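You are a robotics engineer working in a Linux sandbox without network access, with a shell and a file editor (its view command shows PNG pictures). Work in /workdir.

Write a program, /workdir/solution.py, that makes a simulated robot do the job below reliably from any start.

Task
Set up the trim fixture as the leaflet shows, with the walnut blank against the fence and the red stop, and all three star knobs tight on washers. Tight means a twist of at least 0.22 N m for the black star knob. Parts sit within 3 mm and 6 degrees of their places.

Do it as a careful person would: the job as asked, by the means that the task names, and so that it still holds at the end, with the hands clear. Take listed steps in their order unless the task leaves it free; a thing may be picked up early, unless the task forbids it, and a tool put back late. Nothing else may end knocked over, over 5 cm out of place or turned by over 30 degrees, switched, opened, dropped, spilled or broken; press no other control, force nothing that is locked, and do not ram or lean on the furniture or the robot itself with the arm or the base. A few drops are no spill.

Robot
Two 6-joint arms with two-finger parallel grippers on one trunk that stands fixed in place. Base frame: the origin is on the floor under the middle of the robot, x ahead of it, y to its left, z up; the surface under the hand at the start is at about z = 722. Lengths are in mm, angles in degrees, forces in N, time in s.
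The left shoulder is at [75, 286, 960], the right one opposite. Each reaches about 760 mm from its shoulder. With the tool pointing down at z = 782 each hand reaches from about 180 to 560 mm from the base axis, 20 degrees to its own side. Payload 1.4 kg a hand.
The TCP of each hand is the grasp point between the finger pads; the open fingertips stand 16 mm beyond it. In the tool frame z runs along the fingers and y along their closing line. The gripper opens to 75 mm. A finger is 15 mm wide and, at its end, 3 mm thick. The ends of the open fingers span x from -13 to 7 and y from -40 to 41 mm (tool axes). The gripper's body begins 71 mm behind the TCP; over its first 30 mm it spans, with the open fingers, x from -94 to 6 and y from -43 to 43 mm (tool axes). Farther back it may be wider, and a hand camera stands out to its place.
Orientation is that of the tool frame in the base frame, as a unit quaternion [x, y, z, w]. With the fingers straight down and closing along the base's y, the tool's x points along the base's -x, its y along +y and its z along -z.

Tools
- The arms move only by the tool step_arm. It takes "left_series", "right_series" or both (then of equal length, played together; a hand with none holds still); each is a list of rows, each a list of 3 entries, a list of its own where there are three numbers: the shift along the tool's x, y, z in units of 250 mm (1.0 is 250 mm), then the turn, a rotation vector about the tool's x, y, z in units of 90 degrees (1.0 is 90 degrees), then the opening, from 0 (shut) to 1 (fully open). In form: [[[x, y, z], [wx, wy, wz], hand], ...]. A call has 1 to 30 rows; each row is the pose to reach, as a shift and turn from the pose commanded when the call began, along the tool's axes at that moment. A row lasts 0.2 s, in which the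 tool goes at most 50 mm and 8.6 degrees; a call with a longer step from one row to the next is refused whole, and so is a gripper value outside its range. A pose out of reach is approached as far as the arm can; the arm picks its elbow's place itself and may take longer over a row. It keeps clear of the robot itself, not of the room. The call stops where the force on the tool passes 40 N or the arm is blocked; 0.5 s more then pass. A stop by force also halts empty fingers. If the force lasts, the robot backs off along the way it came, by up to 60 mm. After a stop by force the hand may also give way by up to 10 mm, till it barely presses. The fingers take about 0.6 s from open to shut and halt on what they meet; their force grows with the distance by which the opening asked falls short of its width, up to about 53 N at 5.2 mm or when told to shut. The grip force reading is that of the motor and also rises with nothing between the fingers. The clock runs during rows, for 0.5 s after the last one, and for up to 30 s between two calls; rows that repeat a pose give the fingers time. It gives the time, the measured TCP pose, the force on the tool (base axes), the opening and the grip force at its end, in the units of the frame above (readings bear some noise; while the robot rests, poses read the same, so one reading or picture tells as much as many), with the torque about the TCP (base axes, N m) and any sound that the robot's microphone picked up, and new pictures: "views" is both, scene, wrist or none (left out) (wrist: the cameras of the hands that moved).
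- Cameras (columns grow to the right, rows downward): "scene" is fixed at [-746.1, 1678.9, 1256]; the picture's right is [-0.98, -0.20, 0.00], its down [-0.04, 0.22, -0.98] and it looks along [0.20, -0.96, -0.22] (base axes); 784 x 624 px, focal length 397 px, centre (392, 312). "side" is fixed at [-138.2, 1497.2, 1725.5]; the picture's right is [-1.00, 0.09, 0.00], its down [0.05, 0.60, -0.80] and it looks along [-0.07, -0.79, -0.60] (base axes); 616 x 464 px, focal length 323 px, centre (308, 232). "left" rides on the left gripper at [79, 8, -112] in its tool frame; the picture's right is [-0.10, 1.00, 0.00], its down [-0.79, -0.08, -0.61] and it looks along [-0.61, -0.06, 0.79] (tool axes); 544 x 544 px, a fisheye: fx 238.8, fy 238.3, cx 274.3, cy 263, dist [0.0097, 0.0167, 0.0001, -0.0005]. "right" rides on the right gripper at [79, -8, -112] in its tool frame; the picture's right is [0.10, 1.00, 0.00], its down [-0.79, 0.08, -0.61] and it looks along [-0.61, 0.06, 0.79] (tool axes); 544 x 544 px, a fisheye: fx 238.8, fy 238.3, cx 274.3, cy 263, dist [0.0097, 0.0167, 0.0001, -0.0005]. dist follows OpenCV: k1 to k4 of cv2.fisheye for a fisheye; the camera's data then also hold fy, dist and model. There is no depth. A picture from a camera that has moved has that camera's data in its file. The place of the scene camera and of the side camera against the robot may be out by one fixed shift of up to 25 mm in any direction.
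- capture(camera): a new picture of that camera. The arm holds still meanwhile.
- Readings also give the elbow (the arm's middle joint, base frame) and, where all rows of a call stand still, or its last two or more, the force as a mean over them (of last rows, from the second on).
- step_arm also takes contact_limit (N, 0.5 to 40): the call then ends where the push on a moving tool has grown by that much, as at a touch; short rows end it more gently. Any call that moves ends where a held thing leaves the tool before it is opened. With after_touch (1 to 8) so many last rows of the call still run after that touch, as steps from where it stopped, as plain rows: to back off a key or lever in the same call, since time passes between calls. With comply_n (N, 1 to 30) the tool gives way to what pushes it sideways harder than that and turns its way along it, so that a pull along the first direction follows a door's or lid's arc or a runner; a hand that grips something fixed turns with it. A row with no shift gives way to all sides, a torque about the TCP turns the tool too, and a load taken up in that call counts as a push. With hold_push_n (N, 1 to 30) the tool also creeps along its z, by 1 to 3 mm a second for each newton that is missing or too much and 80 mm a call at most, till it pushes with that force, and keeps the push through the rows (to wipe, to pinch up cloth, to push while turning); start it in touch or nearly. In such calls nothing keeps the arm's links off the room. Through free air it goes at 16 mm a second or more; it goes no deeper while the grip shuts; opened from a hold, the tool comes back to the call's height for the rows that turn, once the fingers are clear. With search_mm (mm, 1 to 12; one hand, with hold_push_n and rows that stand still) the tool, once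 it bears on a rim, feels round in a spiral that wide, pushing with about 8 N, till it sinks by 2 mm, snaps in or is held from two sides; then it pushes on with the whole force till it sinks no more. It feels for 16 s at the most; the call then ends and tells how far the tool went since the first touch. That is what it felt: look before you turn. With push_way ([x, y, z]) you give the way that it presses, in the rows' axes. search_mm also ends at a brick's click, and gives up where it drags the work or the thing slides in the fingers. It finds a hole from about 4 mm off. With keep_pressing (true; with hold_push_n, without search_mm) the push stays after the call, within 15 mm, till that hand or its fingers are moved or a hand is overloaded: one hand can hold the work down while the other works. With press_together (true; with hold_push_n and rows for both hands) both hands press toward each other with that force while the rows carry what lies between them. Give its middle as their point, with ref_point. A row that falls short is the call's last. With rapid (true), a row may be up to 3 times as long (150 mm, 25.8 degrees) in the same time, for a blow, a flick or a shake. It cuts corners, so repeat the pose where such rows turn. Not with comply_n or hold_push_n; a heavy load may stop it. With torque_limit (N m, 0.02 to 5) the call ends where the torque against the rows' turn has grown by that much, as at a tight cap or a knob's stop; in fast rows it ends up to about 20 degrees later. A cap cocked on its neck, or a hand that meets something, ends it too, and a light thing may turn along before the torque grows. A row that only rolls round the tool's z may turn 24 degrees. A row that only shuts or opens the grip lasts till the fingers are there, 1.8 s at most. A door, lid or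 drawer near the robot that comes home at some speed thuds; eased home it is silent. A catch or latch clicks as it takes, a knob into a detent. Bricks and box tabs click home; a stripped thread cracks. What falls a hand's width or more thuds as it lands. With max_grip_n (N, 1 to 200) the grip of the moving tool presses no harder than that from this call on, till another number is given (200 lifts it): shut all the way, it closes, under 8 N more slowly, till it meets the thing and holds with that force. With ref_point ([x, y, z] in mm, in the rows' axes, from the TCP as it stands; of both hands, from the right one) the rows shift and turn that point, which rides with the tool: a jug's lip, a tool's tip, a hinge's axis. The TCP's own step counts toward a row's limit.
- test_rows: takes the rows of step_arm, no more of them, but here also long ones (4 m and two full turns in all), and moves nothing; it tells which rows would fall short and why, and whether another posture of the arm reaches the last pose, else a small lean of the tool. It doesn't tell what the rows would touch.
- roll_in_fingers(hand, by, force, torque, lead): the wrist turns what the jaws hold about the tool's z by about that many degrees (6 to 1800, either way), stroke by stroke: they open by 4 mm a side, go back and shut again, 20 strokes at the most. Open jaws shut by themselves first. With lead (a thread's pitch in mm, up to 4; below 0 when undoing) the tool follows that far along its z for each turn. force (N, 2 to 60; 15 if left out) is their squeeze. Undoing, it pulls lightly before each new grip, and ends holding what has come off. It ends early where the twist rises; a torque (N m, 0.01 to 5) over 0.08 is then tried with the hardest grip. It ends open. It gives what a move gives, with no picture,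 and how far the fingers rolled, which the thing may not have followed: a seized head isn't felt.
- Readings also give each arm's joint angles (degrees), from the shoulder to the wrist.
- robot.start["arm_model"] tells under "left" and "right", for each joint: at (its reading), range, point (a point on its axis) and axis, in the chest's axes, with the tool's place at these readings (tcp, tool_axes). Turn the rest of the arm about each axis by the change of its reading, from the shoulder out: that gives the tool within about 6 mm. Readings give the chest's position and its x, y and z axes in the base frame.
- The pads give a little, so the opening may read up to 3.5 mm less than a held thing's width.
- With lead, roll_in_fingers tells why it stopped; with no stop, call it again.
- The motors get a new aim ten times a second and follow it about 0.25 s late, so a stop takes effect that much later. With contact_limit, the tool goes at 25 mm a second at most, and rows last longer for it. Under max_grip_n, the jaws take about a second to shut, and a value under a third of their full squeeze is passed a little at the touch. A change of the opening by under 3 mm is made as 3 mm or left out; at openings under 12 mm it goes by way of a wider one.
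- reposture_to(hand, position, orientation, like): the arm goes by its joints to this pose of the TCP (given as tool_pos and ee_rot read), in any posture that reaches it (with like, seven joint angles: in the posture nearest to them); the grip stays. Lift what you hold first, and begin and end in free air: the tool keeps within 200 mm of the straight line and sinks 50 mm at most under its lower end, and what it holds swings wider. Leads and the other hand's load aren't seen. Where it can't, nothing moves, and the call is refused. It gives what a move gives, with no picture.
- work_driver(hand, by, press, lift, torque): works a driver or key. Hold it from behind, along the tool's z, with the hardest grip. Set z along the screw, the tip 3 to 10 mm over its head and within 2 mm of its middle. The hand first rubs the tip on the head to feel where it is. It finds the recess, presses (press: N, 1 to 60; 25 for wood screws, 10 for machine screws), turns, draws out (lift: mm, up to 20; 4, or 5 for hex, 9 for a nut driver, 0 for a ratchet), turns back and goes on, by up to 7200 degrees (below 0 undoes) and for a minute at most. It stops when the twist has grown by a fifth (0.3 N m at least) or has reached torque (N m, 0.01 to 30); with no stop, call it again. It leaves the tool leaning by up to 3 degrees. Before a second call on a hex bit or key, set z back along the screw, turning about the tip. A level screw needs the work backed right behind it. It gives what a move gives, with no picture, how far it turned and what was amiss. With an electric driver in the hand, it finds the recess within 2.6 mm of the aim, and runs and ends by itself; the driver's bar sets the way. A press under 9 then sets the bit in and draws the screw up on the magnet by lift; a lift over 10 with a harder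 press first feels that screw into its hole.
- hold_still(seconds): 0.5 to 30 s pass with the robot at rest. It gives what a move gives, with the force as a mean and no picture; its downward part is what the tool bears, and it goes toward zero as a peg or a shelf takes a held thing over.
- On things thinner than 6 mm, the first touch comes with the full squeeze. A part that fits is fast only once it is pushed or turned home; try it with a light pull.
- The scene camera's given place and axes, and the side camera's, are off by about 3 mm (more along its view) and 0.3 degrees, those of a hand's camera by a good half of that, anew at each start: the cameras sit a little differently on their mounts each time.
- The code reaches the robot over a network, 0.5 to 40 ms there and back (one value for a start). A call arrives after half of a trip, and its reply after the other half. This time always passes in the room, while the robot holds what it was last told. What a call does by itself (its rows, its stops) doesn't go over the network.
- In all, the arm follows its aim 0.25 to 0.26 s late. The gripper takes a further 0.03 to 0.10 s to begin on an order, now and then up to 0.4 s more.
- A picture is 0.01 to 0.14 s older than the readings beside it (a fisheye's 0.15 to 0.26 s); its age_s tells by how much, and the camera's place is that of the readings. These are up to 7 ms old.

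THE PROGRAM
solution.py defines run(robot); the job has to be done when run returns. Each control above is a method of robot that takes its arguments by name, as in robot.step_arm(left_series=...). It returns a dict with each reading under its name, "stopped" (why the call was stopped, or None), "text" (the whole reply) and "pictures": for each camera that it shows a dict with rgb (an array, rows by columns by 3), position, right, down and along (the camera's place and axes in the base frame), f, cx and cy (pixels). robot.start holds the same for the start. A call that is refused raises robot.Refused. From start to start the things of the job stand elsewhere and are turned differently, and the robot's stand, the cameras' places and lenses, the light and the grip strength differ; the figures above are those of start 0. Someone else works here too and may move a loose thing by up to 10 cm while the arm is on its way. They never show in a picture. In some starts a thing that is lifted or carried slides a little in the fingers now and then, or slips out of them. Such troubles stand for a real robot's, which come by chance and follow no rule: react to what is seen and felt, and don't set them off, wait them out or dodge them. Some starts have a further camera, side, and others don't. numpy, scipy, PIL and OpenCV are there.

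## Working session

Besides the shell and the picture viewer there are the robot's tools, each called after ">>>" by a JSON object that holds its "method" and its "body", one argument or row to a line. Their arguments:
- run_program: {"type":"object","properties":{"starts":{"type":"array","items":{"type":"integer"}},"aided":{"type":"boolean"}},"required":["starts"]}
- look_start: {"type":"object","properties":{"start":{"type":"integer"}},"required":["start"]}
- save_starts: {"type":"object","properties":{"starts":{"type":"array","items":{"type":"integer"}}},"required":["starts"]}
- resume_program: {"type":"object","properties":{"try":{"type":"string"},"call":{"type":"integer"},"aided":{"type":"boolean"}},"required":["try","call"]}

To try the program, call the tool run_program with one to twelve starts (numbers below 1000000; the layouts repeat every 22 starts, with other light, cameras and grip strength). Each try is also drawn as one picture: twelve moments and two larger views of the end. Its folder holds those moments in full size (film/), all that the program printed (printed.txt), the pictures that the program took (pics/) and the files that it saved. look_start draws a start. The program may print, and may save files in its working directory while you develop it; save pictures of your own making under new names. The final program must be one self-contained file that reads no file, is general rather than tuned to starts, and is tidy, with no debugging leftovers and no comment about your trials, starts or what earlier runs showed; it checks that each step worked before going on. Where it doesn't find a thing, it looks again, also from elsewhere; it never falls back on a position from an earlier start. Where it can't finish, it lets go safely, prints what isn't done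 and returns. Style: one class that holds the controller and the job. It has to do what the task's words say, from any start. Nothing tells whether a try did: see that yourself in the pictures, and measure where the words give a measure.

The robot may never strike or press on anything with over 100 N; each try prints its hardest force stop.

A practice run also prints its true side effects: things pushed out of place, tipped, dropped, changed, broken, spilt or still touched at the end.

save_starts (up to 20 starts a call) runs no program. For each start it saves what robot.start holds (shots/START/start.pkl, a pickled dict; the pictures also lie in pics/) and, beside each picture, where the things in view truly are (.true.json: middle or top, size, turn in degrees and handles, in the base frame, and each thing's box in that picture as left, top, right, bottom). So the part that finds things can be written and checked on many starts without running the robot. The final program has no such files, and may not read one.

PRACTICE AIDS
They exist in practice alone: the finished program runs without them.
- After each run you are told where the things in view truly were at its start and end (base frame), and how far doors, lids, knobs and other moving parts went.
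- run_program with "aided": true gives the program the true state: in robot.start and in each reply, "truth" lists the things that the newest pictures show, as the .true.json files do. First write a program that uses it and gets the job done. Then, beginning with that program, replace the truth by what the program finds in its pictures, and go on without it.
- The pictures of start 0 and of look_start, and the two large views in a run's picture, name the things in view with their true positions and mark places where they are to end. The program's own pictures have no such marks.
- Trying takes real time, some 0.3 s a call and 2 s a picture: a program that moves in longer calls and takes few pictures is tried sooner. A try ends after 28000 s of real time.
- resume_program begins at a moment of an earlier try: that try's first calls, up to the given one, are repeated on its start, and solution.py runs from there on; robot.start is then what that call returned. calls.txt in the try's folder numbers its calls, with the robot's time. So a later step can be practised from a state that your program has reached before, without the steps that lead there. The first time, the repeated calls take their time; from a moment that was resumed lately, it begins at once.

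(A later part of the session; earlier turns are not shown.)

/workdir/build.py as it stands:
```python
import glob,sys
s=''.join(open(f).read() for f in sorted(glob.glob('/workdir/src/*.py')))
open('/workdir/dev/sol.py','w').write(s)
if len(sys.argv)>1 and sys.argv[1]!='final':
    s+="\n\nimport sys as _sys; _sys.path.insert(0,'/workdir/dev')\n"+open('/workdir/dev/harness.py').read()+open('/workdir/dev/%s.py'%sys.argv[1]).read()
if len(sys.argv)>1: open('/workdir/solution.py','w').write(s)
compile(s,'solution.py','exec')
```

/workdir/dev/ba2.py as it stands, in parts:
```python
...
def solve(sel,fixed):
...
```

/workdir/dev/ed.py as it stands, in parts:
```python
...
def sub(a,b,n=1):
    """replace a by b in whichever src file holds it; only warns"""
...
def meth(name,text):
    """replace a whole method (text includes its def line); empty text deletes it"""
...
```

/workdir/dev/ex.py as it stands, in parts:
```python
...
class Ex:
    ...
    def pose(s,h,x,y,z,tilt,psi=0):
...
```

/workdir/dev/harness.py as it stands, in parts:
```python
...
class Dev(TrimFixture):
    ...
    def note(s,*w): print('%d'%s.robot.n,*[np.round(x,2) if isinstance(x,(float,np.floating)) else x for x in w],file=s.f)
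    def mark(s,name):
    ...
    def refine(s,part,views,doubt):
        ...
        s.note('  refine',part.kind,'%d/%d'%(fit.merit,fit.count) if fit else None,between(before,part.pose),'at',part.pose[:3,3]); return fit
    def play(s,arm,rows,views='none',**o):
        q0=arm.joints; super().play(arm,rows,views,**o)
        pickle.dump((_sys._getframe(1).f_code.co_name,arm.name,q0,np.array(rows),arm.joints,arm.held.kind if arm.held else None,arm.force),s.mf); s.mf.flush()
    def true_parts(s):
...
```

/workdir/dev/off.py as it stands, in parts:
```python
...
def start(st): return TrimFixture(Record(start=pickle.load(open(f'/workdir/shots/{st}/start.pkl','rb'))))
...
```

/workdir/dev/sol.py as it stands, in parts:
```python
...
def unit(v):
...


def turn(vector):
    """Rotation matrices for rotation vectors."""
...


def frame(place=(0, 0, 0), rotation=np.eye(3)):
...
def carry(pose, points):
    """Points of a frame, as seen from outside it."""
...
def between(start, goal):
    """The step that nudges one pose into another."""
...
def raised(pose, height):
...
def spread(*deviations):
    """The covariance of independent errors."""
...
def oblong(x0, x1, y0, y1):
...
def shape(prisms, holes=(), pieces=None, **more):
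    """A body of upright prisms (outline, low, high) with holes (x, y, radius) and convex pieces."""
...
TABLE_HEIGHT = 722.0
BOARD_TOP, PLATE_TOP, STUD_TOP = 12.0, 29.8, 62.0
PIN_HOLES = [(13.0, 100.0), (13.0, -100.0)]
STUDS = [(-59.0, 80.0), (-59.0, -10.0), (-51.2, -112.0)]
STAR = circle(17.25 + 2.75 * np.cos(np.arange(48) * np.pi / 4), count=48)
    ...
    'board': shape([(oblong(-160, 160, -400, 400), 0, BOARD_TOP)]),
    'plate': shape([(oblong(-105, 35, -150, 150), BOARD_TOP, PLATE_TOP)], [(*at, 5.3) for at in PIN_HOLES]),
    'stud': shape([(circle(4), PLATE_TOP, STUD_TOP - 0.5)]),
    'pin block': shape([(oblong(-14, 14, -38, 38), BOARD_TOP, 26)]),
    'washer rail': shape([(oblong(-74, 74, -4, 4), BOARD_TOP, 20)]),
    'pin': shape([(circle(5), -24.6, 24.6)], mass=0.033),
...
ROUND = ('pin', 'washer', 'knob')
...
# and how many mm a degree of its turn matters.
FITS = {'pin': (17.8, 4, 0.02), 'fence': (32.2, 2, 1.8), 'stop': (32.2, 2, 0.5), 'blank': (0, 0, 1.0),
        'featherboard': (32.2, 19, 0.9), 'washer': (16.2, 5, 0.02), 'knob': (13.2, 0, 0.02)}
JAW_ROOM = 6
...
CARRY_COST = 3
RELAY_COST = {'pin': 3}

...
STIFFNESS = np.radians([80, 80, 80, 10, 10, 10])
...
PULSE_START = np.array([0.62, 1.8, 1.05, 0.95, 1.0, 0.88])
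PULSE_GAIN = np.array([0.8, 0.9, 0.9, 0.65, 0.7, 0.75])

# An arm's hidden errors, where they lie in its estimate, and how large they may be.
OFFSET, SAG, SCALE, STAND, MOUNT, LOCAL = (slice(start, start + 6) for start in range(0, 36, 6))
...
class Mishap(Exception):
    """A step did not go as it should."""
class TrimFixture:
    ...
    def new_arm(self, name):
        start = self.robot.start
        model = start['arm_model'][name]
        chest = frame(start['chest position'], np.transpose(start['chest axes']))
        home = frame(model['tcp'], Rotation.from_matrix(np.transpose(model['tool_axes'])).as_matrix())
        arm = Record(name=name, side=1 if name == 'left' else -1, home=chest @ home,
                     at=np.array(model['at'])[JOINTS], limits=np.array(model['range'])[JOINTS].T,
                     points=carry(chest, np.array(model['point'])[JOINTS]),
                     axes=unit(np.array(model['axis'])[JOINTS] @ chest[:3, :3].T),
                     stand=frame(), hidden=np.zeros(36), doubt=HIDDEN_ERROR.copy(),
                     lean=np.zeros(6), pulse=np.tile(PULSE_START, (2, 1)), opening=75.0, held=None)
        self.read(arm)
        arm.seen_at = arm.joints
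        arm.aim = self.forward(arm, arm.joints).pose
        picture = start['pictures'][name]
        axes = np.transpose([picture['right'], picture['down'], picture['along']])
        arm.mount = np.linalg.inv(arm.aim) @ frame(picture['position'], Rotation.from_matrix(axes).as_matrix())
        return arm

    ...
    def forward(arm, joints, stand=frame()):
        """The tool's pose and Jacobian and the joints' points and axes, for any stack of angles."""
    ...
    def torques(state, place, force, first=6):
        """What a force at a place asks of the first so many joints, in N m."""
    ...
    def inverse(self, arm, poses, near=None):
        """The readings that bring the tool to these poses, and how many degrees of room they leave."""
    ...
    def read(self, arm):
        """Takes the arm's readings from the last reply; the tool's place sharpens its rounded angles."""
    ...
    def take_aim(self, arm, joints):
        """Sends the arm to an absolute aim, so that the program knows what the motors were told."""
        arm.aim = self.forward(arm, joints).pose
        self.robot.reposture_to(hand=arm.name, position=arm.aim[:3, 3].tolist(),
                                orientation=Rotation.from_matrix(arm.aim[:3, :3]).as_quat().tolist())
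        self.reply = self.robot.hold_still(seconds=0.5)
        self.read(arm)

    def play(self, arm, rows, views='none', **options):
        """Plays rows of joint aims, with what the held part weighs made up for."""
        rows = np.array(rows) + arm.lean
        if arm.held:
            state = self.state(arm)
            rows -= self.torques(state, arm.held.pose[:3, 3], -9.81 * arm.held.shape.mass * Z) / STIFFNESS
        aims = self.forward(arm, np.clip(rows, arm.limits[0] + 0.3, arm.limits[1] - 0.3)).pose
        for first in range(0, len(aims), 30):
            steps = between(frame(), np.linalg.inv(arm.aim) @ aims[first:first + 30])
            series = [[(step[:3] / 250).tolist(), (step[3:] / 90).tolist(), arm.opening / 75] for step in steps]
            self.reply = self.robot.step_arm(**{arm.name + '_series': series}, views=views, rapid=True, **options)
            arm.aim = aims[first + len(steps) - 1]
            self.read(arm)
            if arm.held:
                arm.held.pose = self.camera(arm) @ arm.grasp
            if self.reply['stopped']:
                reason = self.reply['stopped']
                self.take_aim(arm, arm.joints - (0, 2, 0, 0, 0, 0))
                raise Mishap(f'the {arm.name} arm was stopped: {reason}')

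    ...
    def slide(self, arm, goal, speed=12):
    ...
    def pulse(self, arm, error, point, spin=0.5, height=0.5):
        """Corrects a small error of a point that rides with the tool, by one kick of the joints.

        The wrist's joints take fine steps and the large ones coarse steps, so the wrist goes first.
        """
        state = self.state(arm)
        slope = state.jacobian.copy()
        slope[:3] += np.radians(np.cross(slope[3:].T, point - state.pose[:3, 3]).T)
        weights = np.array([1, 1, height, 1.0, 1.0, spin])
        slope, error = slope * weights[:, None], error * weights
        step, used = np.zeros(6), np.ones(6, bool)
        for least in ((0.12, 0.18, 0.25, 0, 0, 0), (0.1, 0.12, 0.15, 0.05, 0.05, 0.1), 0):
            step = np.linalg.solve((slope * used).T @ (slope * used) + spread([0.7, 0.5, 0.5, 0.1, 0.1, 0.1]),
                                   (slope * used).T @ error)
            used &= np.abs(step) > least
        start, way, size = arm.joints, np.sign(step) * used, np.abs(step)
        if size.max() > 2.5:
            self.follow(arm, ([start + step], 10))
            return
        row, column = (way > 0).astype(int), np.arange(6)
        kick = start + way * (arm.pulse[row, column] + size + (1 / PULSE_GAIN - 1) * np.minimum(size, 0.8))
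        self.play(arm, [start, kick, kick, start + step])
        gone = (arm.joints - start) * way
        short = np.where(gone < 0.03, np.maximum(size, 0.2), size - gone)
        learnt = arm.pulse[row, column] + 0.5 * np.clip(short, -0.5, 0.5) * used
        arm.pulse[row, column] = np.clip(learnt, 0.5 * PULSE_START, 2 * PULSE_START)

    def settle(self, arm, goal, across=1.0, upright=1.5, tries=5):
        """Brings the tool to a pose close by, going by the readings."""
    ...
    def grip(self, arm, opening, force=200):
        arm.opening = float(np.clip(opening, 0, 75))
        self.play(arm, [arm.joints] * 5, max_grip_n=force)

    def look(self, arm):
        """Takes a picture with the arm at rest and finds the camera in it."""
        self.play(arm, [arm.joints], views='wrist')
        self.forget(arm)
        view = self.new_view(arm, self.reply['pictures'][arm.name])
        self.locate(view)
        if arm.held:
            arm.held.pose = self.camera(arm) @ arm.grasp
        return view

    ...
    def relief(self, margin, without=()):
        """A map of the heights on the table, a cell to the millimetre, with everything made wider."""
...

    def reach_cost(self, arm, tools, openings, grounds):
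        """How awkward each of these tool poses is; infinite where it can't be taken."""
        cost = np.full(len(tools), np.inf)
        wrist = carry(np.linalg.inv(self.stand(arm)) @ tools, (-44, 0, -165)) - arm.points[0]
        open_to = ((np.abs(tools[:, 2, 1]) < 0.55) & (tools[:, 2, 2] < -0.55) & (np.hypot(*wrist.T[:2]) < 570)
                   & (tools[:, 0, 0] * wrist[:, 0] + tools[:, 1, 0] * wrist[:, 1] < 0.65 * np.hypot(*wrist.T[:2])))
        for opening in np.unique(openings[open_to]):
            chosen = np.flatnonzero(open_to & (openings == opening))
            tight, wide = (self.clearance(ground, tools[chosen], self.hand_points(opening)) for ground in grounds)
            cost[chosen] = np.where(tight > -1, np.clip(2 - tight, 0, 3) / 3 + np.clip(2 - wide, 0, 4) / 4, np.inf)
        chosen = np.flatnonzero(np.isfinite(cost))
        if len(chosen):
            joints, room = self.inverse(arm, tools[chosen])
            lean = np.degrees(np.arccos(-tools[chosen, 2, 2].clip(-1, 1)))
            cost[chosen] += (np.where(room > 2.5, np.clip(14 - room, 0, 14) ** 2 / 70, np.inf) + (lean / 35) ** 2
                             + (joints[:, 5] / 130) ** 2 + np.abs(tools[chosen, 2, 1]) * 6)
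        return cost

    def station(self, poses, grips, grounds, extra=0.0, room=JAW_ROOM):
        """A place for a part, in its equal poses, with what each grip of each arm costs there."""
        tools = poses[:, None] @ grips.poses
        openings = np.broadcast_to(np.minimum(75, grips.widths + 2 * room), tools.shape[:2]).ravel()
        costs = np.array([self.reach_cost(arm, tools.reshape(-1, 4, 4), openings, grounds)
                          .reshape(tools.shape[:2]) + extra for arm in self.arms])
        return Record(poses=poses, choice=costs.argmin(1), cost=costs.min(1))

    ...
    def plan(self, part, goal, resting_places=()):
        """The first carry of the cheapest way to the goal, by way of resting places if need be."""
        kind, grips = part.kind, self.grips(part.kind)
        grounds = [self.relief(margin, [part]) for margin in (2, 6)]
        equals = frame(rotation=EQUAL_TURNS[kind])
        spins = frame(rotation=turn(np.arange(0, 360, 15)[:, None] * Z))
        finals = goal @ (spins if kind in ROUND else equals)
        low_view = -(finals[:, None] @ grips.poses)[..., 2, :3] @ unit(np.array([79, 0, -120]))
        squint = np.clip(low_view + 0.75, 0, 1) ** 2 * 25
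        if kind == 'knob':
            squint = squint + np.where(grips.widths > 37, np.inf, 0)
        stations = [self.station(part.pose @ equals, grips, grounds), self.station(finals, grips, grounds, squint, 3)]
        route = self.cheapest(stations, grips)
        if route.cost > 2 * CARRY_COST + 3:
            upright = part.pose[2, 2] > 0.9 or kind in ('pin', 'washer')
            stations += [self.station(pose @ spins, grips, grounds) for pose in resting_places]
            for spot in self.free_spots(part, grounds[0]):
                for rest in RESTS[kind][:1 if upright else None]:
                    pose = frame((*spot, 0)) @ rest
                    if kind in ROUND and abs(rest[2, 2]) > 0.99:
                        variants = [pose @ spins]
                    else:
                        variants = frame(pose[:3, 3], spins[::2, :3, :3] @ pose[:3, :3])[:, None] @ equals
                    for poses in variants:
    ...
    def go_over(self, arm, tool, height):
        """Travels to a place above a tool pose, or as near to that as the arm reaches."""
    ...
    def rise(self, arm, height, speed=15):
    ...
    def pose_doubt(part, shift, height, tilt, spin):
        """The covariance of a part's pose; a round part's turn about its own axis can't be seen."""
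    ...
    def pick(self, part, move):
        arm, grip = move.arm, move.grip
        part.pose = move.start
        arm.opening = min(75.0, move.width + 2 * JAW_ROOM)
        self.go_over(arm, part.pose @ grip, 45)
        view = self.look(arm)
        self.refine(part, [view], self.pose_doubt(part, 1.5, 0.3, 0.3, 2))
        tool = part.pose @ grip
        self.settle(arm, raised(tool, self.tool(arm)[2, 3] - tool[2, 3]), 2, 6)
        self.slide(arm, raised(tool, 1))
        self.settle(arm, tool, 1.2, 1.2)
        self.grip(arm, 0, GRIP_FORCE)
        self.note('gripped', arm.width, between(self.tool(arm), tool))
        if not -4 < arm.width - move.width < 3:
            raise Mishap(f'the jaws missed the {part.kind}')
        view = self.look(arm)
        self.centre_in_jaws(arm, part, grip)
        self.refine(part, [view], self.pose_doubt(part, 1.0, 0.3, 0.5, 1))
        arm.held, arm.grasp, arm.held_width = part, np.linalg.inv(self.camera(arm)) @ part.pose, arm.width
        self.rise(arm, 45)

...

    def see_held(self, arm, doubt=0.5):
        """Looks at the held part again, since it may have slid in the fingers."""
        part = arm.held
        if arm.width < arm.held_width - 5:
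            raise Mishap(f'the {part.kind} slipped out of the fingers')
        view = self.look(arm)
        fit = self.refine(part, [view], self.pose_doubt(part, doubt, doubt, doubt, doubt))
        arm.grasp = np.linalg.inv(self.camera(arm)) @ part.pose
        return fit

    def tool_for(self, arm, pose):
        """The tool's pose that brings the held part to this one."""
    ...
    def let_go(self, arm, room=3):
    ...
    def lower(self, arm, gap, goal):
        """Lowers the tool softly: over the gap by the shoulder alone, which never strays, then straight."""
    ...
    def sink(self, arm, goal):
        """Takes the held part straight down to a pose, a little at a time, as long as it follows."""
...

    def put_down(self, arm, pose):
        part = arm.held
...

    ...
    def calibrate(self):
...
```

```bash
cd /workdir; PYTHONPATH=dev python3 - <<'E'
from ed import *
sub("12.0, 29.8, 62.0","12.0, 28.9, 61.5")
sub("[(13.0, 100.0), (13.0, -100.0)]","[(12.7, 100.1), (12.7, -100.1)]")
sub("[(-59.0, 80.0), (-59.0, -10.0), (-51.2, -112.0)]","[(-59.4, 80.2), (-59.4, -9.9), (-51.4, -112.2)]")
sub("oblong(-105, 35, -150, 150)","oblong(-104.6, 35, -150, 150)")
sub("STUD_TOP - 0.5)","STUD_TOP - 1)")
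sub("oblong(-14, 14, -38, 38)","oblong(-13.7, 13.7, -35.7, 35.7)")
sub("oblong(-74, 74, -4, 4)","oblong(-74.8, 74.8, -4, 4)")
sub("""FITS = {'pin': (17.8, 4, 0.02), 'fence': (32.2, 2, 1.8), 'stop': (32.2, 2, 0.5), 'blank': (0, 0, 1.0),
        'featherboard': (32.2, 19, 0.9), 'washer': (16.2, 5, 0.02), 'knob': (13.2, 0, 0.02)}""",
"""FITS = {'pin': (12, 0, 0.02), 'fence': (38, 2, 1.8), 'stop': (33, 2, 0.5), 'blank': (0, 0, 0.7),
        'featherboard': (33, 19, 0.9), 'washer': (17, 5, 0.02), 'knob': (14, 14, 0.02)}""")
sub("RELAY_COST = {'pin': 3}","RELAY_COST = {'pin': 6}")
sub("PULSE_GAIN = np.array([0.8, 0.9, 0.9, 0.65, 0.7, 0.75])","""PULSE_GAIN = np.array([0.8, 0.9, 0.9, 0.65, 0.7, 0.75])
PULSE_EFFORT = np.array([0.2, 0.35, 0.35, 0.02, 0.02, 0.02])
JOINT_SETS = np.arange(1, 64)[:, None] >> np.arange(6) & 1""")
sub("lean=np.zeros(6), pulse","pulse")
sub("arm.seen_at = arm.joints\n        arm.aim","arm.seen_at = arm.target = arm.joints\n        arm.aim")
sub("        arm.aim = self.forward(arm, joints).pose\n","        arm.target, arm.aim = joints, self.forward(arm, joints).pose\n")
sub("""        rows = np.array(rows) + arm.lean
        if arm.held:
            state = self.state(arm)
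""","""        arm.target, rows = rows[-1], np.array(rows)
        if arm.held:
            state = self.state(arm)
""")
meth('play','''
    def play(self, arm, rows, **options):
        """Plays rows of joint aims, with what the held part weighs made up for."""
        rows = np.array(rows)
        if arm.held:
            rows -= self.torques(self.state(arm), arm.held.pose[:3, 3], -9.81 * arm.held.shape.mass * Z) / STIFFNESS
        aims = self.forward(arm, np.clip(rows, arm.limits[0] + 0.3, arm.limits[1] - 0.3)).pose
        for first in range(0, len(aims), 30):
            self.send(arm, aims[first:first + 30], **options)

    def send(self, arm, aims, views='none', **options):
        steps = between(frame(), np.linalg.inv(arm.aim) @ np.array(aims))
        series = [[(step[:3] / 250).tolist(), (step[3:] / 90).tolist(), arm.opening / 75] for step in steps]
        self.reply = self.robot.step_arm(**{arm.name + '_series': series}, views=views, rapid=True, **options)
        arm.aim = aims[-1]
        self.read(arm)
        if arm.held:
            arm.held.pose = self.camera(arm) @ arm.grasp
        if self.reply['stopped']:
            reason = self.reply['stopped']
            self.take_aim(arm, arm.joints - (0, 2, 0, 0, 0, 0))
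            raise Mishap(f'the {arm.name} arm was stopped: {reason}')
''')
sub("arm.seen_at = arm.target = arm.joints","arm.seen_at = arm.joints")
sub("arm.target, arm.aim = joints, self.forward(arm, joints).pose","arm.aim = self.forward(arm, joints).pose")
sub("self.play(arm, [arm.joints] * 5, max_grip_n=force)","self.send(arm, [arm.aim] * 5, max_grip_n=force)")
sub("self.play(arm, [arm.joints], views='wrist')","self.send(arm, [arm.aim], views='wrist')")
sub("""        weights = np.array([1, 1, height, 1.0, 1.0, spin])
        slope, error = slope * weights[:, None], error * weights
        step, used = np.zeros(6), np.ones(6, bool)
        for least in ((0.12, 0.18, 0.25, 0, 0, 0), (0.1, 0.12, 0.15, 0.05, 0.05, 0.1), 0):
            step = np.linalg.solve((slope * used).T @ (slope * used) + spread([0.7, 0.5, 0.5, 0.1, 0.1, 0.1]),
                                   (slope * used).T @ error)
            used &= np.abs(step) > least
""","""        weights = np.array([1, 1, height, 0.6, 0.6, spin])
        slopes, error = slope * weights[:, None] * JOINT_SETS[:, None], error * weights
        back = np.swapaxes(slopes, 1, 2)
        steps = np.linalg.solve(back @ slopes + 0.02 * np.eye(6), back @ error[:, None])
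        best = np.argmin((((slopes @ steps)[..., 0] - error) ** 2).sum(1) + JOINT_SETS @ PULSE_EFFORT)
        step, used = steps[best, :, 0], JOINT_SETS[best]
""")
sub("        The wrist's joints take fine steps and the large ones coarse steps, so the wrist goes first.\n","        The wrist's joints take fine steps and the large ones coarse steps, so those join in only where it pays.\n")
sub("def reach_cost(self, arm, tools, openings, grounds):","def reach_cost(self, arm, tools, openings, grounds, care=0.3):")
sub("""+ (joints[:, 5] / 130) ** 2 + np.abs(tools[chosen, 2, 1]) * 6)""","""+ (joints[:, 5] / 130) ** 2 + np.abs(tools[chosen, 2, 1]) * 6
                             + care * (np.clip(64 - joints[:, 2], 0, None) / 12) ** 2)""")
sub("def station(self, poses, grips, grounds, extra=0.0, room=JAW_ROOM):","def station(self, poses, grips, grounds, extra=0.0, room=JAW_ROOM, care=0.3):")
sub("openings, grounds)\n                          .reshape","openings, grounds, care)\n                          .reshape")
sub("self.station(finals, grips, grounds, squint, 3)]","self.station(finals, grips, grounds, squint, 3, 1)]")
sub("[self.station(pose @ spins, grips, grounds) for pose in resting_places]","[self.station(pose @ spins, grips, grounds, squint, 3, 1) for pose in resting_places]")
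sub("arm.held, arm.grasp, arm.held_width = part, np.linalg.inv(self.camera(arm)) @ part.pose, arm.width","arm.held, arm.held_width = part, arm.width\n        arm.grasp = arm.first_grasp = np.linalg.inv(self.camera(arm)) @ part.pose")
meth('see_held','''
    def see_held(self, arm):
        """Looks at the held part again, since it may have slid in the fingers."""
        part = arm.held
        if arm.width < arm.held_width - 5:
            raise Mishap(f'the {part.kind} slipped out of the fingers')
        view = self.look(arm)
        fits = []
        for shift, tilt in ((0.8, 1), (4, 5)):
            part.pose = self.camera(arm) @ arm.first_grasp
            axes = np.kron(np.eye(2), self.tool(arm)[:3, :3])
            doubt = axes @ spread(shift, 0.6, shift, 0.5, tilt, 0.5 + 4 * (part.kind == 'knob')) @ axes.T
            fit = self.refine(part, [view], doubt)
            fits.append((fit.merit if fit else 0, part.pose))
        slid = fits[1][0] > 1.3 * fits[0][0] + 1.5
        part.pose = fits[int(slid)][1]
        arm.grasp = np.linalg.inv(self.camera(arm)) @ part.pose
        if slid:
            self.note('SLID')
            arm.first_grasp = arm.grasp
''')
meth('line_up','''
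    def line_up(self, arm, entry):
        """Steers the held part, picture by picture, to where the shoulder alone lowers it into its entry."""
        part = arm.held
        spin = FITS[part.kind][2]
        mouth = -Z * np.sign(entry[2, 2]) * np.abs(part.shape.corners[:, 2]).max()

        def miss():
            state, point, target = self.state(arm), carry(part.pose, mouth), carry(entry, mouth)
            fall = np.cross(state.axes[1], point - state.points[1])
            height = point[2] - target[2]
            wanted = height if 2 < height < 7 else 4.5
            return np.r_[target + fall / fall[2] * wanted - point, between(part.pose, entry)[3:]], point, height

        def within(error, slack):
            return (max(np.hypot(*error[:2]), abs(error[5]) * spin, np.hypot(*error[3:5]) / 3) < slack
                    and abs(error[2]) < 0.1)

        for attempt in range(8):
            self.see_held(arm)
            self.note('line', attempt, *miss()[::2])
            if within(miss()[0], 0.45 + 0.06 * attempt):
                break
            for _ in range(4):
                self.pulse(arm, *miss()[:2], spin, 0.25)
                if within(miss()[0], 0.4):
                    break
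        return miss()[2]
''')
meth('enter','''
    def enter(self, arm, seat):
        """Brings the held part onto its pins or studs or into its hole, as far as the hand is to take it."""
        part = arm.held
        lift, release, _ = FITS[part.kind]
        entry = raised(seat, lift)
        self.approach(arm, entry)
        for attempt in range(8):
            shift = turn(attempt * 137 * Z) @ X * 0.55 * max(0, attempt - 1) ** 0.5
            height = self.line_up(arm, frame(shift) @ entry)
            self.lower(arm, height + 2.5, self.tool_for(arm, raised(entry, -9)))
            if part.pose[2, 3] < entry[2, 3] - 3:
                self.sink(arm, raised(seat, release))
            self.see_held(arm)
            self.note('entered', between(entry, part.pose), arm.force)
            if part.pose[2, 3] < entry[2, 3] - 8:
                return
            if part.kind in ROUND:
                self.learn_height(arm, entry[2, 3] - 0.4)
            self.rise(arm, entry[2, 3] + 5.5 - part.pose[2, 3], 4)
        raise Mishap(f'the {part.kind} would not go on')

    def approach(self, arm, pose):
        self.go_over(arm, self.tool_for(arm, pose), 22)
        self.see_held(arm)
        self.slide(arm, self.tool_for(arm, raised(pose, 6)))

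    def learn_height(self, arm, height):
        """A touch tells how high a small part is, and so how far along the line of sight it sits."""
        part, camera = arm.held, self.camera(arm)
        sight = unit(part.pose[:3, 3] - camera[:3, 3])
        miss = height - part.pose[2, 3]
        part.pose = frame(sight * np.clip((miss - np.clip(miss, -0.6, 0.6)) / min(sight[2], -0.4), -6, 6)) @ part.pose
        arm.grasp = arm.first_grasp = np.linalg.inv(camera) @ part.pose
''')
meth('put_down','''
    def put_down(self, arm, pose, exactly=False):
        part = arm.held
        self.approach(arm, frame(4 * Y * exactly) @ pose)
        if exactly:
            self.line_up(arm, pose)
        self.lower(arm, part.pose[2, 3] - pose[2, 3], self.tool_for(arm, raised(pose, -3)))
        self.see_held(arm)
        self.note('put', between(pose, part.pose), arm.force)
        self.let_go(arm)
        part.pose = frame((*part.pose[:2, 3], pose[2, 3]), turn(between(pose, part.pose)[5] * Z) @ pose[:3, :3])
        self.rise(arm, 45)

    def easiest(self, tools, opening, costs=0.0, without=()):
        """The arm and the one of these tool poses that go together best."""
        grounds = [self.relief(margin, without) for margin in (2, 6)]
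        costs = [self.reach_cost(arm, tools, np.full(len(tools), opening), grounds) + costs for arm in self.arms]
        if not np.isfinite(np.min(costs)):
            raise Mishap('neither hand reaches there')
        arm, tool = np.unravel_index(np.argmin(costs), np.shape(costs))
        return self.arms[arm], tools[tool]

    def reach_down(self, arm, tool, accuracy=1.2):
        self.settle(arm, raised(tool, self.tool(arm)[2, 3] - tool[2, 3]), 2, 6)
        self.slide(arm, raised(tool, 1))
        self.settle(arm, tool, accuracy, accuracy)

    def squeeze_to_fence(self, blank):
        """Shuts the jaws lightly over both fence and blank, which slides the blank up to the fence."""
        grips = self.grips('fence')
        middle = frame((PIN_HOLES[0][0] - 6, blank.pose[1, 3], PLATE_TOP + 16), turn(90 * Z))
        arm, tool = self.easiest(middle @ grips.poses, 75, grips.costs)
        arm.opening = 75.0
        self.go_over(arm, tool, 40)
        self.look(arm)
        self.reach_down(arm, tool, 2)
        self.grip(arm, 0, 12)
        self.note('squeezed', arm.width)
        squeezed = abs(arm.width - 41.5) < 2
        self.let_go(arm)
        blank.pose = frame((PIN_HOLES[0][0] - 21, *blank.pose[1:3, 3]), blank.pose[:3, :3])
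        self.rise(arm, 45)
        return squeezed
''')
sub("""        self.settle(arm, raised(tool, self.tool(arm)[2, 3] - tool[2, 3]), 2, 6)
        self.slide(arm, raised(tool, 1))
        self.settle(arm, tool, 1.2, 1.2)
""","        self.reach_down(arm, tool)\n")
s=open('dev/harness.py').read()
s=s.replace("""    def play(s,arm,rows,views='none',**o):
        q0=arm.joints; super().play(arm,rows,views,**o)""","""    def play(s,arm,rows,**o):
        q0=arm.joints; super().play(arm,rows,**o)""")
open('dev/harness.py','w').write(s)
E
cat > dev/e2.py <<'E'
def bring(c,part,seat,rests=()):
    lift,release,_=FITS[part.kind]
    for _ in range(5):
        m=c.plan(part,raised(seat,release),rests)
        if not m: raise Mishap('no plan '+part.kind)
        arm=m.arm; c.note('PLAN',part.kind,arm.name,m.cost,m.station,'tilt',np.degrees(np.arccos(-(m.start@m.grip)[2,2])),np.degrees(np.arccos(-(m.end@m.grip)[2,2])),c.inverse(arm,m.end@m.grip)[0])
        c.pick(part,m)
        if m.station>1+len(rests): c.put_down(arm,m.end); continue
        s=m.end if m.station>1 else raised(m.end,-release)
        if part.kind=='blank':
            c.put_down(arm,s,True); c.squeeze_to_fence(part); part.placed=True; return arm
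        if part.kind=='knob': return arm,s
        c.enter(arm,s); c.let_go(arm); part.pose=s
        v=c.look(arm); c.refine(part,[v],c.pose_doubt(part,.5,3,.5,1)); c.note('SEATED',part.kind,between(s,part.pose))
        c.rise(arm,45)
        if m.station==1: part.placed=True; return arm
def run(robot):
    c=Dev(robot)
    try:
        c.true_parts(); c.calibrate(); c.mark('cal')
        get=lambda k:max([t for t in c.parts if t.kind==k and not t.placed],key=lambda t:t.pose[1,3]-.01*t.pose[0,3])
        holes=[frame((*h,42)) for h in PIN_HOLES]
        bring(c,get('pin'),holes[0],holes[1:]); bring(c,get('pin'),holes[1]); c.mark('pins')
        bring(c,get('fence'),frame((12.7,0,PLATE_TOP+15),turn(90*Z))); c.mark('fence')
        bring(c,get('stop'),frame((-38.4,-112.2,PLATE_TOP+8),turn(-90*Z))); c.mark('stop')
        bring(c,get('blank'),frame((-19,20.3,PLATE_TOP+10),turn(90*Z))); c.mark('blank')
        bring(c,get('featherboard'),frame((-59.4+14.6,35.15,PLATE_TOP+8),turn(-90*Z))); c.mark('feather')
        for s in STUDS: bring(c,get('washer'),frame((*s,PLATE_TOP+17.5)))
        c.mark('washers')
    except Exception: c.note(traceback.format_exc()); print(traceback.format_exc()[-100:])
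E
python3 build.py e2; cd dev;  export OMP_NUM_THREADS=1 OPENBLAS_NUM_THREADS=1; python3 t23.py 13 16
```

```text
13 40 12s pi:R50/50(24,19) pi:R25/25(51,27) fe:L5/5(24,40)L-29/-29(37,11) st:L35/35w44(21,46)R9/9w44(59,25) bl:L5/5(21,21) fe:L9/9(50,21) wa:R29/29(45,14) wa:R19/19(57,23) wa:R15/14(24,36) kn:L29/29(20,63) kn:R19/19(61,21) kn:R25/25(20,53)
16 140 14s pi:L40/40(19,62) pi:R35/35(40,22) fe:L15/15(51,13) st:L35/35w44(11,55) bl:L5/5(22,28) fe:L29/29(13,52)L0/0(44,31) wa:L25/25(9,59) wa:R35/35(62,23) wa:R19/19(24,20) kn:L19/19(16,64) kn:R29/29(24,45)L5/5(50,29) kn:R20/19(45,18)
```

```bash
cd /workdir; PYTHONPATH=dev python3 - <<'E'
from ed import *
sub("squint = np.clip(low_view + 0.75, 0, 1) ** 2 * 25","squint = np.where(low_view < -0.24, np.clip(low_view + 0.75, 0, 1) ** 2 * 25, np.inf)")
sub("self.station(pose @ spins, grips, grounds, squint, 3, 1) for","self.station(pose @ spins, grips, grounds, squint / 2, 4, 0.6) for")
E
python3 build.py e2
```

```text
(no output)
```

>>> {"method": "run_program", "body": {
  "starts": [3,6,13,16,15],
  "aided": true
}}

```text
start 3: the program ran to its end; ended at 702 s after 387 calls; force stops 0; side effects: none; picture: runs/017_start3/film.png
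truly, at the start (base frame, mm): brass dowel pin middle [460.0, -183.0, 759.0], turned -90.0 degrees; brass dowel pin middle [460.0, -227.0, 759.0], turned -90.0 degrees; beech fence bar middle [545.0, 345.0, 749.0], turned 0.0 degrees; red stop block middle [658.0, 142.0, 742.0], turned 87.0 degrees; walnut edging blank middle [590.0, 398.0, 744.0], turned -3.0 degrees; yellow featherboard middle [626.0, 514.0, 742.0], turned -107.0 degrees; thick steel washer middle [460.0, -122.0, 743.0], turned -90.0 degrees; thick steel washer middle [515.0, -122.0, 743.0], turned -90.0 degrees; thick steel washer middle [570.0, -122.0, 743.0], turned -90.0 degrees; black star knob middle [370.0, -90.0, 737.0], turned 34.0 degrees; black star knob middle [579.0, -271.0, 735.0], turned 163.0 degrees; black star knob middle [605.0, -195.0, 746.0], turned 0.0 degrees; studded fixture plate middle [510.0, 140.0, 759.0], turned -90.0 degrees; fixture parts board middle [545.0, 140.0, 735.0], turned -90.0 degrees
truly, at the end (base frame, mm): brass dowel pin middle [558.0, 240.0, 764.0], turned -45.0 degrees; brass dowel pin middle [558.0, 40.0, 764.0], turned -60.0 degrees; beech fence bar middle [557.0, 140.0, 766.0], turned -90.0 degrees; red stop block middle [507.0, 27.0, 759.0], turned -92.0 degrees; walnut edging blank middle [536.0, 161.0, 761.0], turned -90.0 degrees; yellow featherboard middle [500.0, 175.0, 759.0], turned -90.0 degrees; thick steel washer middle [486.0, 220.0, 768.0], turned -75.0 degrees; thick steel washer middle [487.0, 129.0, 768.0], turned -62.0 degrees; thick steel washer middle [495.0, 28.0, 768.0], turned -78.0 degrees; black star knob middle [370.0, -81.0, 737.0], turned 22.0 degrees; black star knob middle [579.0, -271.0, 735.0], turned 163.0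 degrees; black star knob middle [605.0, -195.0, 746.0], turned 0.0 degrees; studded fixture plate middle [510.0, 140.0, 759.0], turned -90.0 degrees; fixture parts board middle [545.0, 140.0, 735.0], turned -90.0 degrees; trim fixture leaflet middle [820.0, 140.0, 855.0], turned -90.0 degrees

start 6: the program ran to its end; ended at 536 s after 303 calls; force stops 0; side effects: none; picture: runs/017_start6/film.png
truly, at the start (base frame, mm): brass dowel pin middle [460.0, -83.0, 759.0], turned -90.0 degrees; brass dowel pin middle [460.0, -127.0, 759.0], turned -90.0 degrees; beech fence bar middle [545.0, 445.0, 749.0], turned 0.0 degrees; red stop block middle [621.0, 218.0, 742.0], turned 0.0 degrees; walnut edging blank middle [545.0, 505.0, 744.0], turned 0.0 degrees; yellow featherboard middle [598.0, 618.0, 742.0], turned 75.0 degrees; thick steel washer middle [460.0, -22.0, 743.0], turned -90.0 degrees; thick steel washer middle [515.0, -22.0, 743.0], turned -90.0 degrees; thick steel washer middle [570.0, -22.0, 743.0], turned -90.0 degrees; black star knob middle [390.0, 32.0, 746.0], turned -84.0 degrees; black star knob middle [514.0, -146.0, 746.0], turned -154.0 degrees; black star knob middle [618.0, -116.0, 746.0], turned 124.0 degrees; studded fixture plate middle [510.0, 240.0, 759.0], turned -90.0 degrees; fixture parts board middle [545.0, 240.0, 735.0], turned -90.0 degrees
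truly, at the end (base frame, mm): brass dowel pin middle [558.0, 340.0, 764.0], turned -46.0 degrees; beech fence bar middle [558.0, 241.0, 766.0], turned -90.0 degrees; red stop block middle [507.0, 127.0, 759.0], turned -90.0 degrees; walnut edging blank middle [537.0, 261.0, 761.0], turned -90.0 degrees; yellow featherboard middle [500.0, 275.0, 759.0], turned -90.0 degrees; thick steel washer middle [486.0, 320.0, 768.0], turned 62.0 degrees; thick steel washer middle [486.0, 231.0, 768.0], turned -75.0 degrees; thick steel washer middle [494.0, 128.0, 768.0], turned -75.0 degrees; black star knob middle [390.0, 32.0, 746.0], turned -84.0 degrees; black star knob middle [514.0, -146.0, 746.0], turned -154.0 degrees; black star knob middle [618.0, -116.0, 746.0], turned 124.0 degrees; studded fixture plate middle [510.0, 240.0, 759.0], turned -90.0 degrees; fixture parts board middle [545.0, 240.0, 735.0], turned -90.0 degrees; trim fixture leaflet middle [819.0, 254.0, 855.0], turned -90.0 degrees

start 13: the program ran to its end; ended at 558 s after 307 calls; force stops 0; side effects: none; picture: runs/017_start13/film.png
truly, at the start (base frame, mm): brass dowel pin middle [460.0, -283.0, 759.0], turned -90.0 degrees; brass dowel pin middle [460.0, -327.0, 759.0], turned -90.0 degrees; beech fence bar middle [545.0, 245.0, 749.0], turned 0.0 degrees; red stop block middle [639.0, 145.0, 742.0], turned 108.0 degrees; walnut edging blank middle [614.0, 362.0, 744.0], turned 0.0 degrees; yellow featherboard middle [480.0, 422.0, 742.0], turned -9.0 degrees; thick steel washer middle [460.0, -222.0, 743.0], turned -90.0 degrees; thick steel washer middle [515.0, -222.0, 743.0], turned -90.0 degrees; thick steel washer middle [570.0, -222.0, 743.0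], turned -90.0 degrees; black star knob middle [428.0, -157.0, 746.0], turned 176.0 degrees; black star knob middle [507.0, -300.0, 746.0], turned 21.0 degrees; black star knob middle [626.0, -339.0, 746.0], turned 112.0 degrees; studded fixture plate middle [510.0, 40.0, 759.0], turned -90.0 degrees
truly, at the end (base frame, mm): brass dowel pin middle [558.0, 140.0, 764.0], turned -44.0 degrees; beech fence bar middle [558.0, 41.0, 766.0], turned -90.0 degrees; red stop block middle [507.0, -73.0, 759.0], turned -90.0 degrees; walnut edging blank middle [537.0, 61.0, 761.0], turned -90.0 degrees; yellow featherboard middle [501.0, 75.0, 759.0], turned -90.0 degrees; thick steel washer middle [486.0, 120.0, 768.0], turned -62.0 degrees; thick steel washer middle [485.0, 30.0, 768.0], turned -63.0 degrees; thick steel washer middle [495.0, -72.0, 768.0], turned -78.0 degrees; black star knob middle [428.0, -157.0, 746.0], turned 176.0 degrees; black star knob middle [507.0, -300.0, 746.0], turned 21.0 degrees; black star knob middle [626.0, -339.0, 746.0], turned 113.0 degrees; studded fixture plate middle [510.0, 40.0, 759.0], turned -90.0 degrees; fixture parts board middle [545.0, 40.0, 735.0], turned -90.0 degrees; trim fixture leaflet middle [820.0, 40.0, 855.0], turned -90.0 degrees

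start 16: the program ran to its end; ended at 746 s after 360 calls; force stops 0; side effects: tj washer0 is still touched; picture: runs/017_start16/film.png
truly, at the start (base frame, mm): brass dowel pin middle [460.0, -183.0, 759.0], turned -90.0 degrees; brass dowel pin middle [460.0, -227.0, 759.0], turned -90.0 degrees; beech fence bar middle [545.0, 345.0, 749.0], turned 0.0 degrees; red stop block middle [649.0, 162.0, 742.0], turned -143.0 degrees; walnut edging blank middle [545.0, 405.0, 744.0], turned 0.0 degrees; yellow featherboard middle [575.0, 512.0, 742.0], turned -35.0 degrees; thick steel washer middle [460.0, -122.0, 743.0], turned -90.0 degrees; thick steel washer middle [515.0, -122.0, 743.0], turned -90.0 degrees; thick steel washer middle [570.0, -122.0, 743.0], turned -90.0 degrees; black star knob middle [470.0, -65.0, 746.0], turned 0.0 degrees; black star knob middle [549.0, -244.0, 746.0], turned -63.0 degrees; black star knob middle [620.0, -170.0, 746.0], turned 36.0 degrees; studded fixture plate middle [510.0, 140.0, 759.0], turned -90.0 degrees; fixture parts board middle [545.0, 140.0, 735.0], turned -90.0 degrees
truly, at the end (base frame, mm): brass dowel pin middle [559.0, 240.0, 764.0], turned -47.0 degrees; brass dowel pin middle [559.0, 40.0, 764.0], turned -57.0 degrees; beech fence bar middle [559.0, 139.0, 766.0], turned 90.0 degrees; red stop block middle [508.0, 27.0, 759.0], turned -90.0 degrees; walnut edging blank middle [477.0, 164.0, 761.0], turned -90.0 degrees; yellow featherboard middle [502.0, 175.0, 777.0], turned -90.0 degrees; thick steel washer middle [483.0, 220.0, 790.0], turned -52.0 degrees; thick steel washer middle [516.0, -122.0, 743.0], turned -90.0 degrees; thick steel washer middle [571.0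, -122.0, 743.0], turned -90.0 degrees; black star knob middle [471.0, -65.0, 746.0], turned 0.0 degrees; black star knob middle [550.0, -244.0, 746.0], turned -63.0 degrees; black star knob middle [621.0, -170.0, 746.0], turned 36.0 degrees; studded fixture plate middle [511.0, 140.0, 759.0], turned -90.0 degrees; fixture parts board middle [546.0, 140.0, 735.0], turned -90.0 degrees; trim fixture leaflet middle [820.0, 140.0, 855.0], turned -90.0 degrees

    raise Mishap(f'the {part.kind} would not go on')
<run_path>.Mishap: the washer would not go on

start 15: the program ran to its end; ended at 288 s after 155 calls; force stops 0; side effects: tj stop is still touched; picture: runs/017_start15/film.png
truly, at the start (base frame, mm): brass dowel pin middle [460.0, -233.0, 759.0], turned -90.0 degrees; brass dowel pin middle [460.0, -277.0, 759.0], turned -90.0 degrees; beech fence bar middle [545.0, 295.0, 749.0], turned 0.0 degrees; red stop block middle [647.0, 6.0, 742.0], turned 51.0 degrees; walnut edging blank middle [545.0, 355.0, 744.0], turned 0.0 degrees; yellow featherboard middle [589.0, 457.0, 742.0], turned 55.0 degrees; thick steel washer middle [460.0, -172.0, 743.0], turned -90.0 degrees; thick steel washer middle [515.0, -172.0, 743.0], turned -90.0 degrees; thick steel washer middle [570.0, -172.0, 743.0], turned -90.0 degrees; black star knob middle [499.0, -107.0, 746.0], turned -66.0 degrees; black star knob middle [538.0, -231.0, 746.0], turned -27.0 degrees; black star knob middle [607.0, -275.0, 746.0], turned -54.0 degrees; studded fixture plate middle [510.0, 90.0, 759.0], turned -90.0 degrees; fixture parts board middle [545.0, 90.0, 735.0], turned -90.0 degrees
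truly, at the end (base frame, mm): brass dowel pin middle [558.0, 190.0, 764.0], turned -55.0 degrees; brass dowel pin middle [558.0, -10.0, 764.0], turned -57.0 degrees; beech fence bar middle [558.0, 90.0, 766.0], turned -90.0 degrees; red stop block middle [360.0, -34.0, 730.0], turned -5.0 degrees; walnut edging blank middle [545.0, 355.0, 744.0], turned 0.0 degrees; yellow featherboard middle [589.0, 457.0, 742.0], turned 55.0 degrees; thick steel washer middle [460.0, -172.0, 743.0], turned -90.0 degrees; thick steel washer middle [570.0, -172.0, 743.0], turned -90.0 degrees; black star knob middle [499.0, -107.0, 746.0], turned -66.0 degrees; black star knob middle [538.0, -231.0, 746.0], turned -27.0 degrees; black star knob middle [607.0, -275.0, 746.0], turned -54.0 degrees; studded fixture plate middle [510.0, 90.0, 759.0], turned -90.0 degrees; fixture parts board middle [545.0, 90.0, 735.0], turned -90.0 degrees
ck
    raise Mishap(f'the jaws missed the {part.kind}')
<run_path>.Mishap: the jaws missed the stop
```

```bash
cd /workdir; cat > dev/lg.sh <<'E'
#!/bin/bash
# lg.sh run from to : compact log
awk -v a=${2:-0} -v b=${3:-99999} '$1+0>=a && $1+0<=b' /workdir/runs/$1/log.txt | grep -v " view \| refine \|File\|^    " | awk '/ line /{n++; last=$0; next} {if(n){print last; n=0} print}' | sed 's/  */ /g; s/\[ /[/g' | cut -c1-${4:-110}
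E
chmod +x dev/lg.sh; dev/lg.sh 017_start16 130 270; echo; dev/lg.sh 017_start15 125; grep -c SLID runs/017*/log.txt; grep CKPT runs/017_start{3,6,13}/log.txt | grep wash; cd dev; export OMP_NUM_THREADS=1 OPENBLAS_NUM_THREADS=1; python3 tr2.py 017_start3 017_start13 017_start16 | sed 's/  */ /g' | cut -c1-140
```

```text
130 sunk [-1.2 0.5 0.2 0.1 0.4 0. ] [-3. 1.6 -1.6]
131 entered [0.5 0.9 -35.6 0.2 0.4 0.1] [-4.2 1.4 -2.2]
133 SEATED fence [0.6 0.7 -0.1 -0.1 0.1 0. ]
134 == CKPT fence t=238 real=332 cpu=9
134 PLAN stop left 8.36 1 tilt 30.0 30.0 [38.4 47.7 86. 16.9 111.4 30.3]
144 gripped 43.0 [-0.2 0. 0.4 -0.1 0.1 0.1]
165 line 3 [0.6 -0.1 0. 0.3 -0.2 0.4] 5.69
167 sunk [0.7 0. 12.4 0.2 -0.1 -0. ] [-0.4 0.3 -0.2]
168 sunk [0.2 0.2 2.9 0. -0. 0. ] [0.4 -1. -0.2]
169 sunk [0.3 0.7 -0.1 0.1 0.1 0.1] [-0.1 0.3 -0.1]
170 entered [1.1 -0.4 -30.9 -0. -0. -0. ] [-0.9 0.5 0. ]
172 SEATED stop [0.3 -0.5 -0.2 0.1 0.2 -0.2]
173 == CKPT stop t=302 real=418 cpu=10
173 PLAN blank left 4.49 1 tilt 5.0 5.0 [20.3 55.7 68.4 50.2 89.2 -74.5]
180 gripped 10.8 [-0.2 -0.2 -1.2 -0.4 0.2 0.1]
199 line 1 [81.4 23.5 -15.2 -25.3 32.5 163.1] 19.65
212 SLID
212 line 2 [175.4 -99.9 -138.1 -54.9 38.8 -11.5] 142.6
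219 SLID
239 line 7 [55.8 -1.1 -5.8 0.6 -12.2 -1.3] 10.3
245 put [-51.6 0.8 7.1 -0.7 11. 1. ] [-7. 0.6 5. ]
252 squeezed 29.7
254 == CKPT blank t=575 real=899 cpu=12
254 PLAN featherboard left 6.03 1 tilt 20.0 20.0 [14.3 44.5 85. 41.8 74.2 -79.6]
264 gripped 58.4 [0.8 0.3 0.2 0. -0.3 -0.2]

125 sunk [0.8 0.2 -0.4 0.1 -0.3 0.1] [-3.3 1. -2.2]
126 entered [0.4 -0.1 -36. -0.1 -0.2 0.1] [-3.2 0.5 -1.4]
128 SEATED fence [0. 0.1 -0.2 0. 0.1 -0. ]
129 == CKPT fence t=233 real=344 cpu=8
129 PLAN stop left 12.25 2 tilt 40.0 40.0 [37. 35.6 125.4 -8.5 58.3 -43.3]
136 gripped 43.2 [0.2 -0.6 0.2 -0.3 -0.1 -0.2]
143 put [2. -0.5 -0.6 -0.5 -0. 0.1] [-0.8 -0.6 1.5]
145 PLAN stop right 4.77 1 tilt 15.0 15.0 [33.5 62.9 54.8 49.8 99.1 31.9]
155 gripped 0.0 [-5.3 -9.2 -13.6 -1.7 0.6 0.1]
155 Traceback (most recent call last):
runs/017_start13/log.txt:0
runs/017_start15/log.txt:0
runs/017_start16/log.txt:2
runs/017_start3/log.txt:2
runs/017_start6/log.txt:2
runs/017_start3/log.txt:387 == CKPT washers t=702 real=1017 cpu=27
runs/017_start6/log.txt:303 == CKPT washers t=536 real=809 cpu=21
runs/017_start13/log.txt:307 == CKPT washers t=558 real=801 cpu=24
--- 017_start3
38 pin l n 4 lean 39 err first [-0.02 0.25 -0.72] mean [-0.04 0.17 -0.11] last [0.03 0.08 0.27] inhand ptp [0.36 0.49 0.7 ] tilt 1
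59 pin r n 5 lean 34 err first [-0.81 -0.64 -0.03] mean [-0.66 -0.47 0.57] last [-0.2 -0.09 0.13] inhand ptp [0.51 0.69 1.03] tilt 1
86 fence l n 8 lean 14 err first [ 0. -0.18 0.56] mean [-0.05 0.37 0.41] last [-0.39 0.65 0.21] inhand ptp [0.87 0.59 0.45] tilt 1
123 stop l n 2 lean 35 err first [ 1.4 1.09 -0.49] mean [ 1.31 0.85 -0.11] last [1.21 0.61 0.27] inhand ptp [0.01 0.31 0.87] tilt 1
138 stop l n 5 lean 15 err first [0.34 0.38 0.22] mean [ 0.44 -0.11 -0.13] last [ 0.13 -0.21 -0.37] inhand ptp [0.81 0.77 0.71] tilt 1
168 blank l n 5 lean 8 err first [-0.32 1.48 1.83] mean [-0.24 -0.26 0.64] last [ 0.08 -1.5 -0.41] inhand ptp [1.5 0.66 0.91] tilt 2
201 featherboard l n 2 lean 45 err first [-0.66 -0.61 0.03] mean [-0.65 -0.62 -0.17] last [-0.65 -0.63 -0.36] inhand ptp [0.38 0.06 0.71] ti
220 featherboard r n 2 lean 0 err first [-0.13 0.24 0.61] mean [-0.37 0.12 0.52] last [-0.6 -0.01 0.44] inhand ptp [0.31 0.41 0.13] tilt 1
237 featherboard l n 28 lean 4 err first [-0.58 0.23 -6.47] mean [-0.48 -3.53 -0.99] last [-0.51 -4.08 -1.09] inhand ptp [1.17 1.04 0.95] ti
324 washer l n 4 lean 25 err first [ 0.59 -0.62 0.64] mean [ 0.41 -0.38 0.88] last [0.6 0.01 0.94] inhand ptp [0.38 0.79 0.65] tilt 1
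345 washer r n 5 lean 35 err first [0.28 0.6 0.08] mean [-0.17 0.51 -0.66] last [-0.64 0.8 -1.25] inhand ptp [1.43 0.98 1.05] tilt 1
374 washer r n 4 lean 20 err first [-0.1 0.29 -0.18] mean [ 0.13 0.04 -0.14] last [-0.09 -0.34 0.07] inhand ptp [0.62 0.76 0.65] tilt 1
--- 017_start13
38 pin r n 4 lean 24 err first [-0.85 -1.19 -0.07] mean [-0.69 -0.57 -0.16] last [-0.28 -0.59 -0.51] inhand ptp [0.34 0.85 0.98] tilt 1
63 pin l n 5 lean 34 err first [-0.18 0.42 -0.72] mean [ 0.4 0.16 -0.3 ] last [ 1.08 -0.01 -0.18] inhand ptp [0.49 0.32 0.78] tilt 1
91 pin r n 5 lean 24 err first [-1.16 -0.9 0.35] mean [-1.23 -0.59 -0.02] last [-1.7 -0.42 -0.52] inhand ptp [0.92 0.86 0.72] tilt 1
119 fence l n 4 lean 29 err first [-0.29 -0.24 0.58] mean [-0.26 -0.43 0.7 ] last [-0.28 -0.76 0.47] inhand ptp [0.34 0.06 0.83] tilt 2
145 stop l n 2 lean 30 err first [ 0.58 -0.62 1.05] mean [-0.06 -0.8 1.04] last [-0.71 -0.97 1.04] inhand ptp [0.36 1.21 0.41] tilt 1
165 stop r n 5 lean 10 err first [ 1.02 -0.24 -0.8 ] mean [ 1.17 -0. -0.99] last [ 1.01 0.23 -1.18] inhand ptp [0.72 0.37 0.31] tilt 1
192 blank l n 4 lean 14 err first [ 0.19 0.05 -0.65] mean [-0.39 -0.47 -0.73] last [-0.27 -0.82 -0.54] inhand ptp [0.83 0.75 0.98] tilt 1
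218 featherboard l n 5 lean 10 err first [ 0.02 -0.82 -1.09] mean [ 0.29 -0.79 -0.81] last [ 0.38 -0.16 -0.85] inhand ptp [1.62 0.71 1.78] t
244 washer r n 4 lean 31 err first [ 0.24 0.99 -0.21] mean [ 0.57 0.71 -0.46] last [ 0.86 1.16 -0.76] inhand ptp [0.55 0.86 0.77] tilt 3
268 washer r n 4 lean 20 err first [ 0.71 -0.06 -0.59] mean [ 0.11 0.09 -0.11] last [-0.04 0.09 -0.42] inhand ptp [0.53 0.64 0.98] tilt 2
289 washer r n 6 lean 10 err first [-0.53 -1.16 1.12] mean [-0.5 -0.58 0.99] last [-0.85 -0.44 1.04] inhand ptp [0.94 0.66 0.35] tilt 2
--- 017_start16
39 pin l n 12 lean 34 err first [-5.55 0.24 3.42] mean [-2.95 -0.85 1.94] last [-0.47 -0.93 0.08] inhand ptp [1.04 0.78 1.01] tilt 2
94 pin r n 4 lean 34 err first [-0.62 -3.1 0.63] mean [-0.4 -0.85 0.83] last [-0.58 0.13 0.52] inhand ptp [1.01 2.51 1.24] tilt 1
122 fence l n 4 lean 5 err first [-1.01 0.32 0.85] mean [-0.91 0.42 0.42] last [-0.77 0.39 0.4 ] inhand ptp [0.7 0.38 0.58] tilt 1
148 stop l n 6 lean 30 err first [-0.27 -0.5 -0.21] mean [-0.03 -0.51 -0.7 ] last [ 0.79 -0.61 -1.25] inhand ptp [0.73 0.61 1.38] tilt 2
184 blank l n 10 lean 13 err first [-1.14 -0.81 0.03] mean [-0.68 -2.59 2.24] last [-1.74 -2.98 1.98] inhand ptp [4.3 3.65 9.36] tilt 76
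268 featherboard l n 4 lean 19 err first [-2.62 -0.12 -0.57] mean [-2.77 -1.15 -0.64] last [-2.89 -0.55 -0.57] inhand ptp [2. 0.36 1.12] til
289 washer l n 28 lean 25 err first [-1.93 0.52 0.21] mean [ 2.15 -0.59 -2.04] last [ 3.03 -0.4 -3.44] inhand ptp [1.16 1.08 1.15] tilt 3
```

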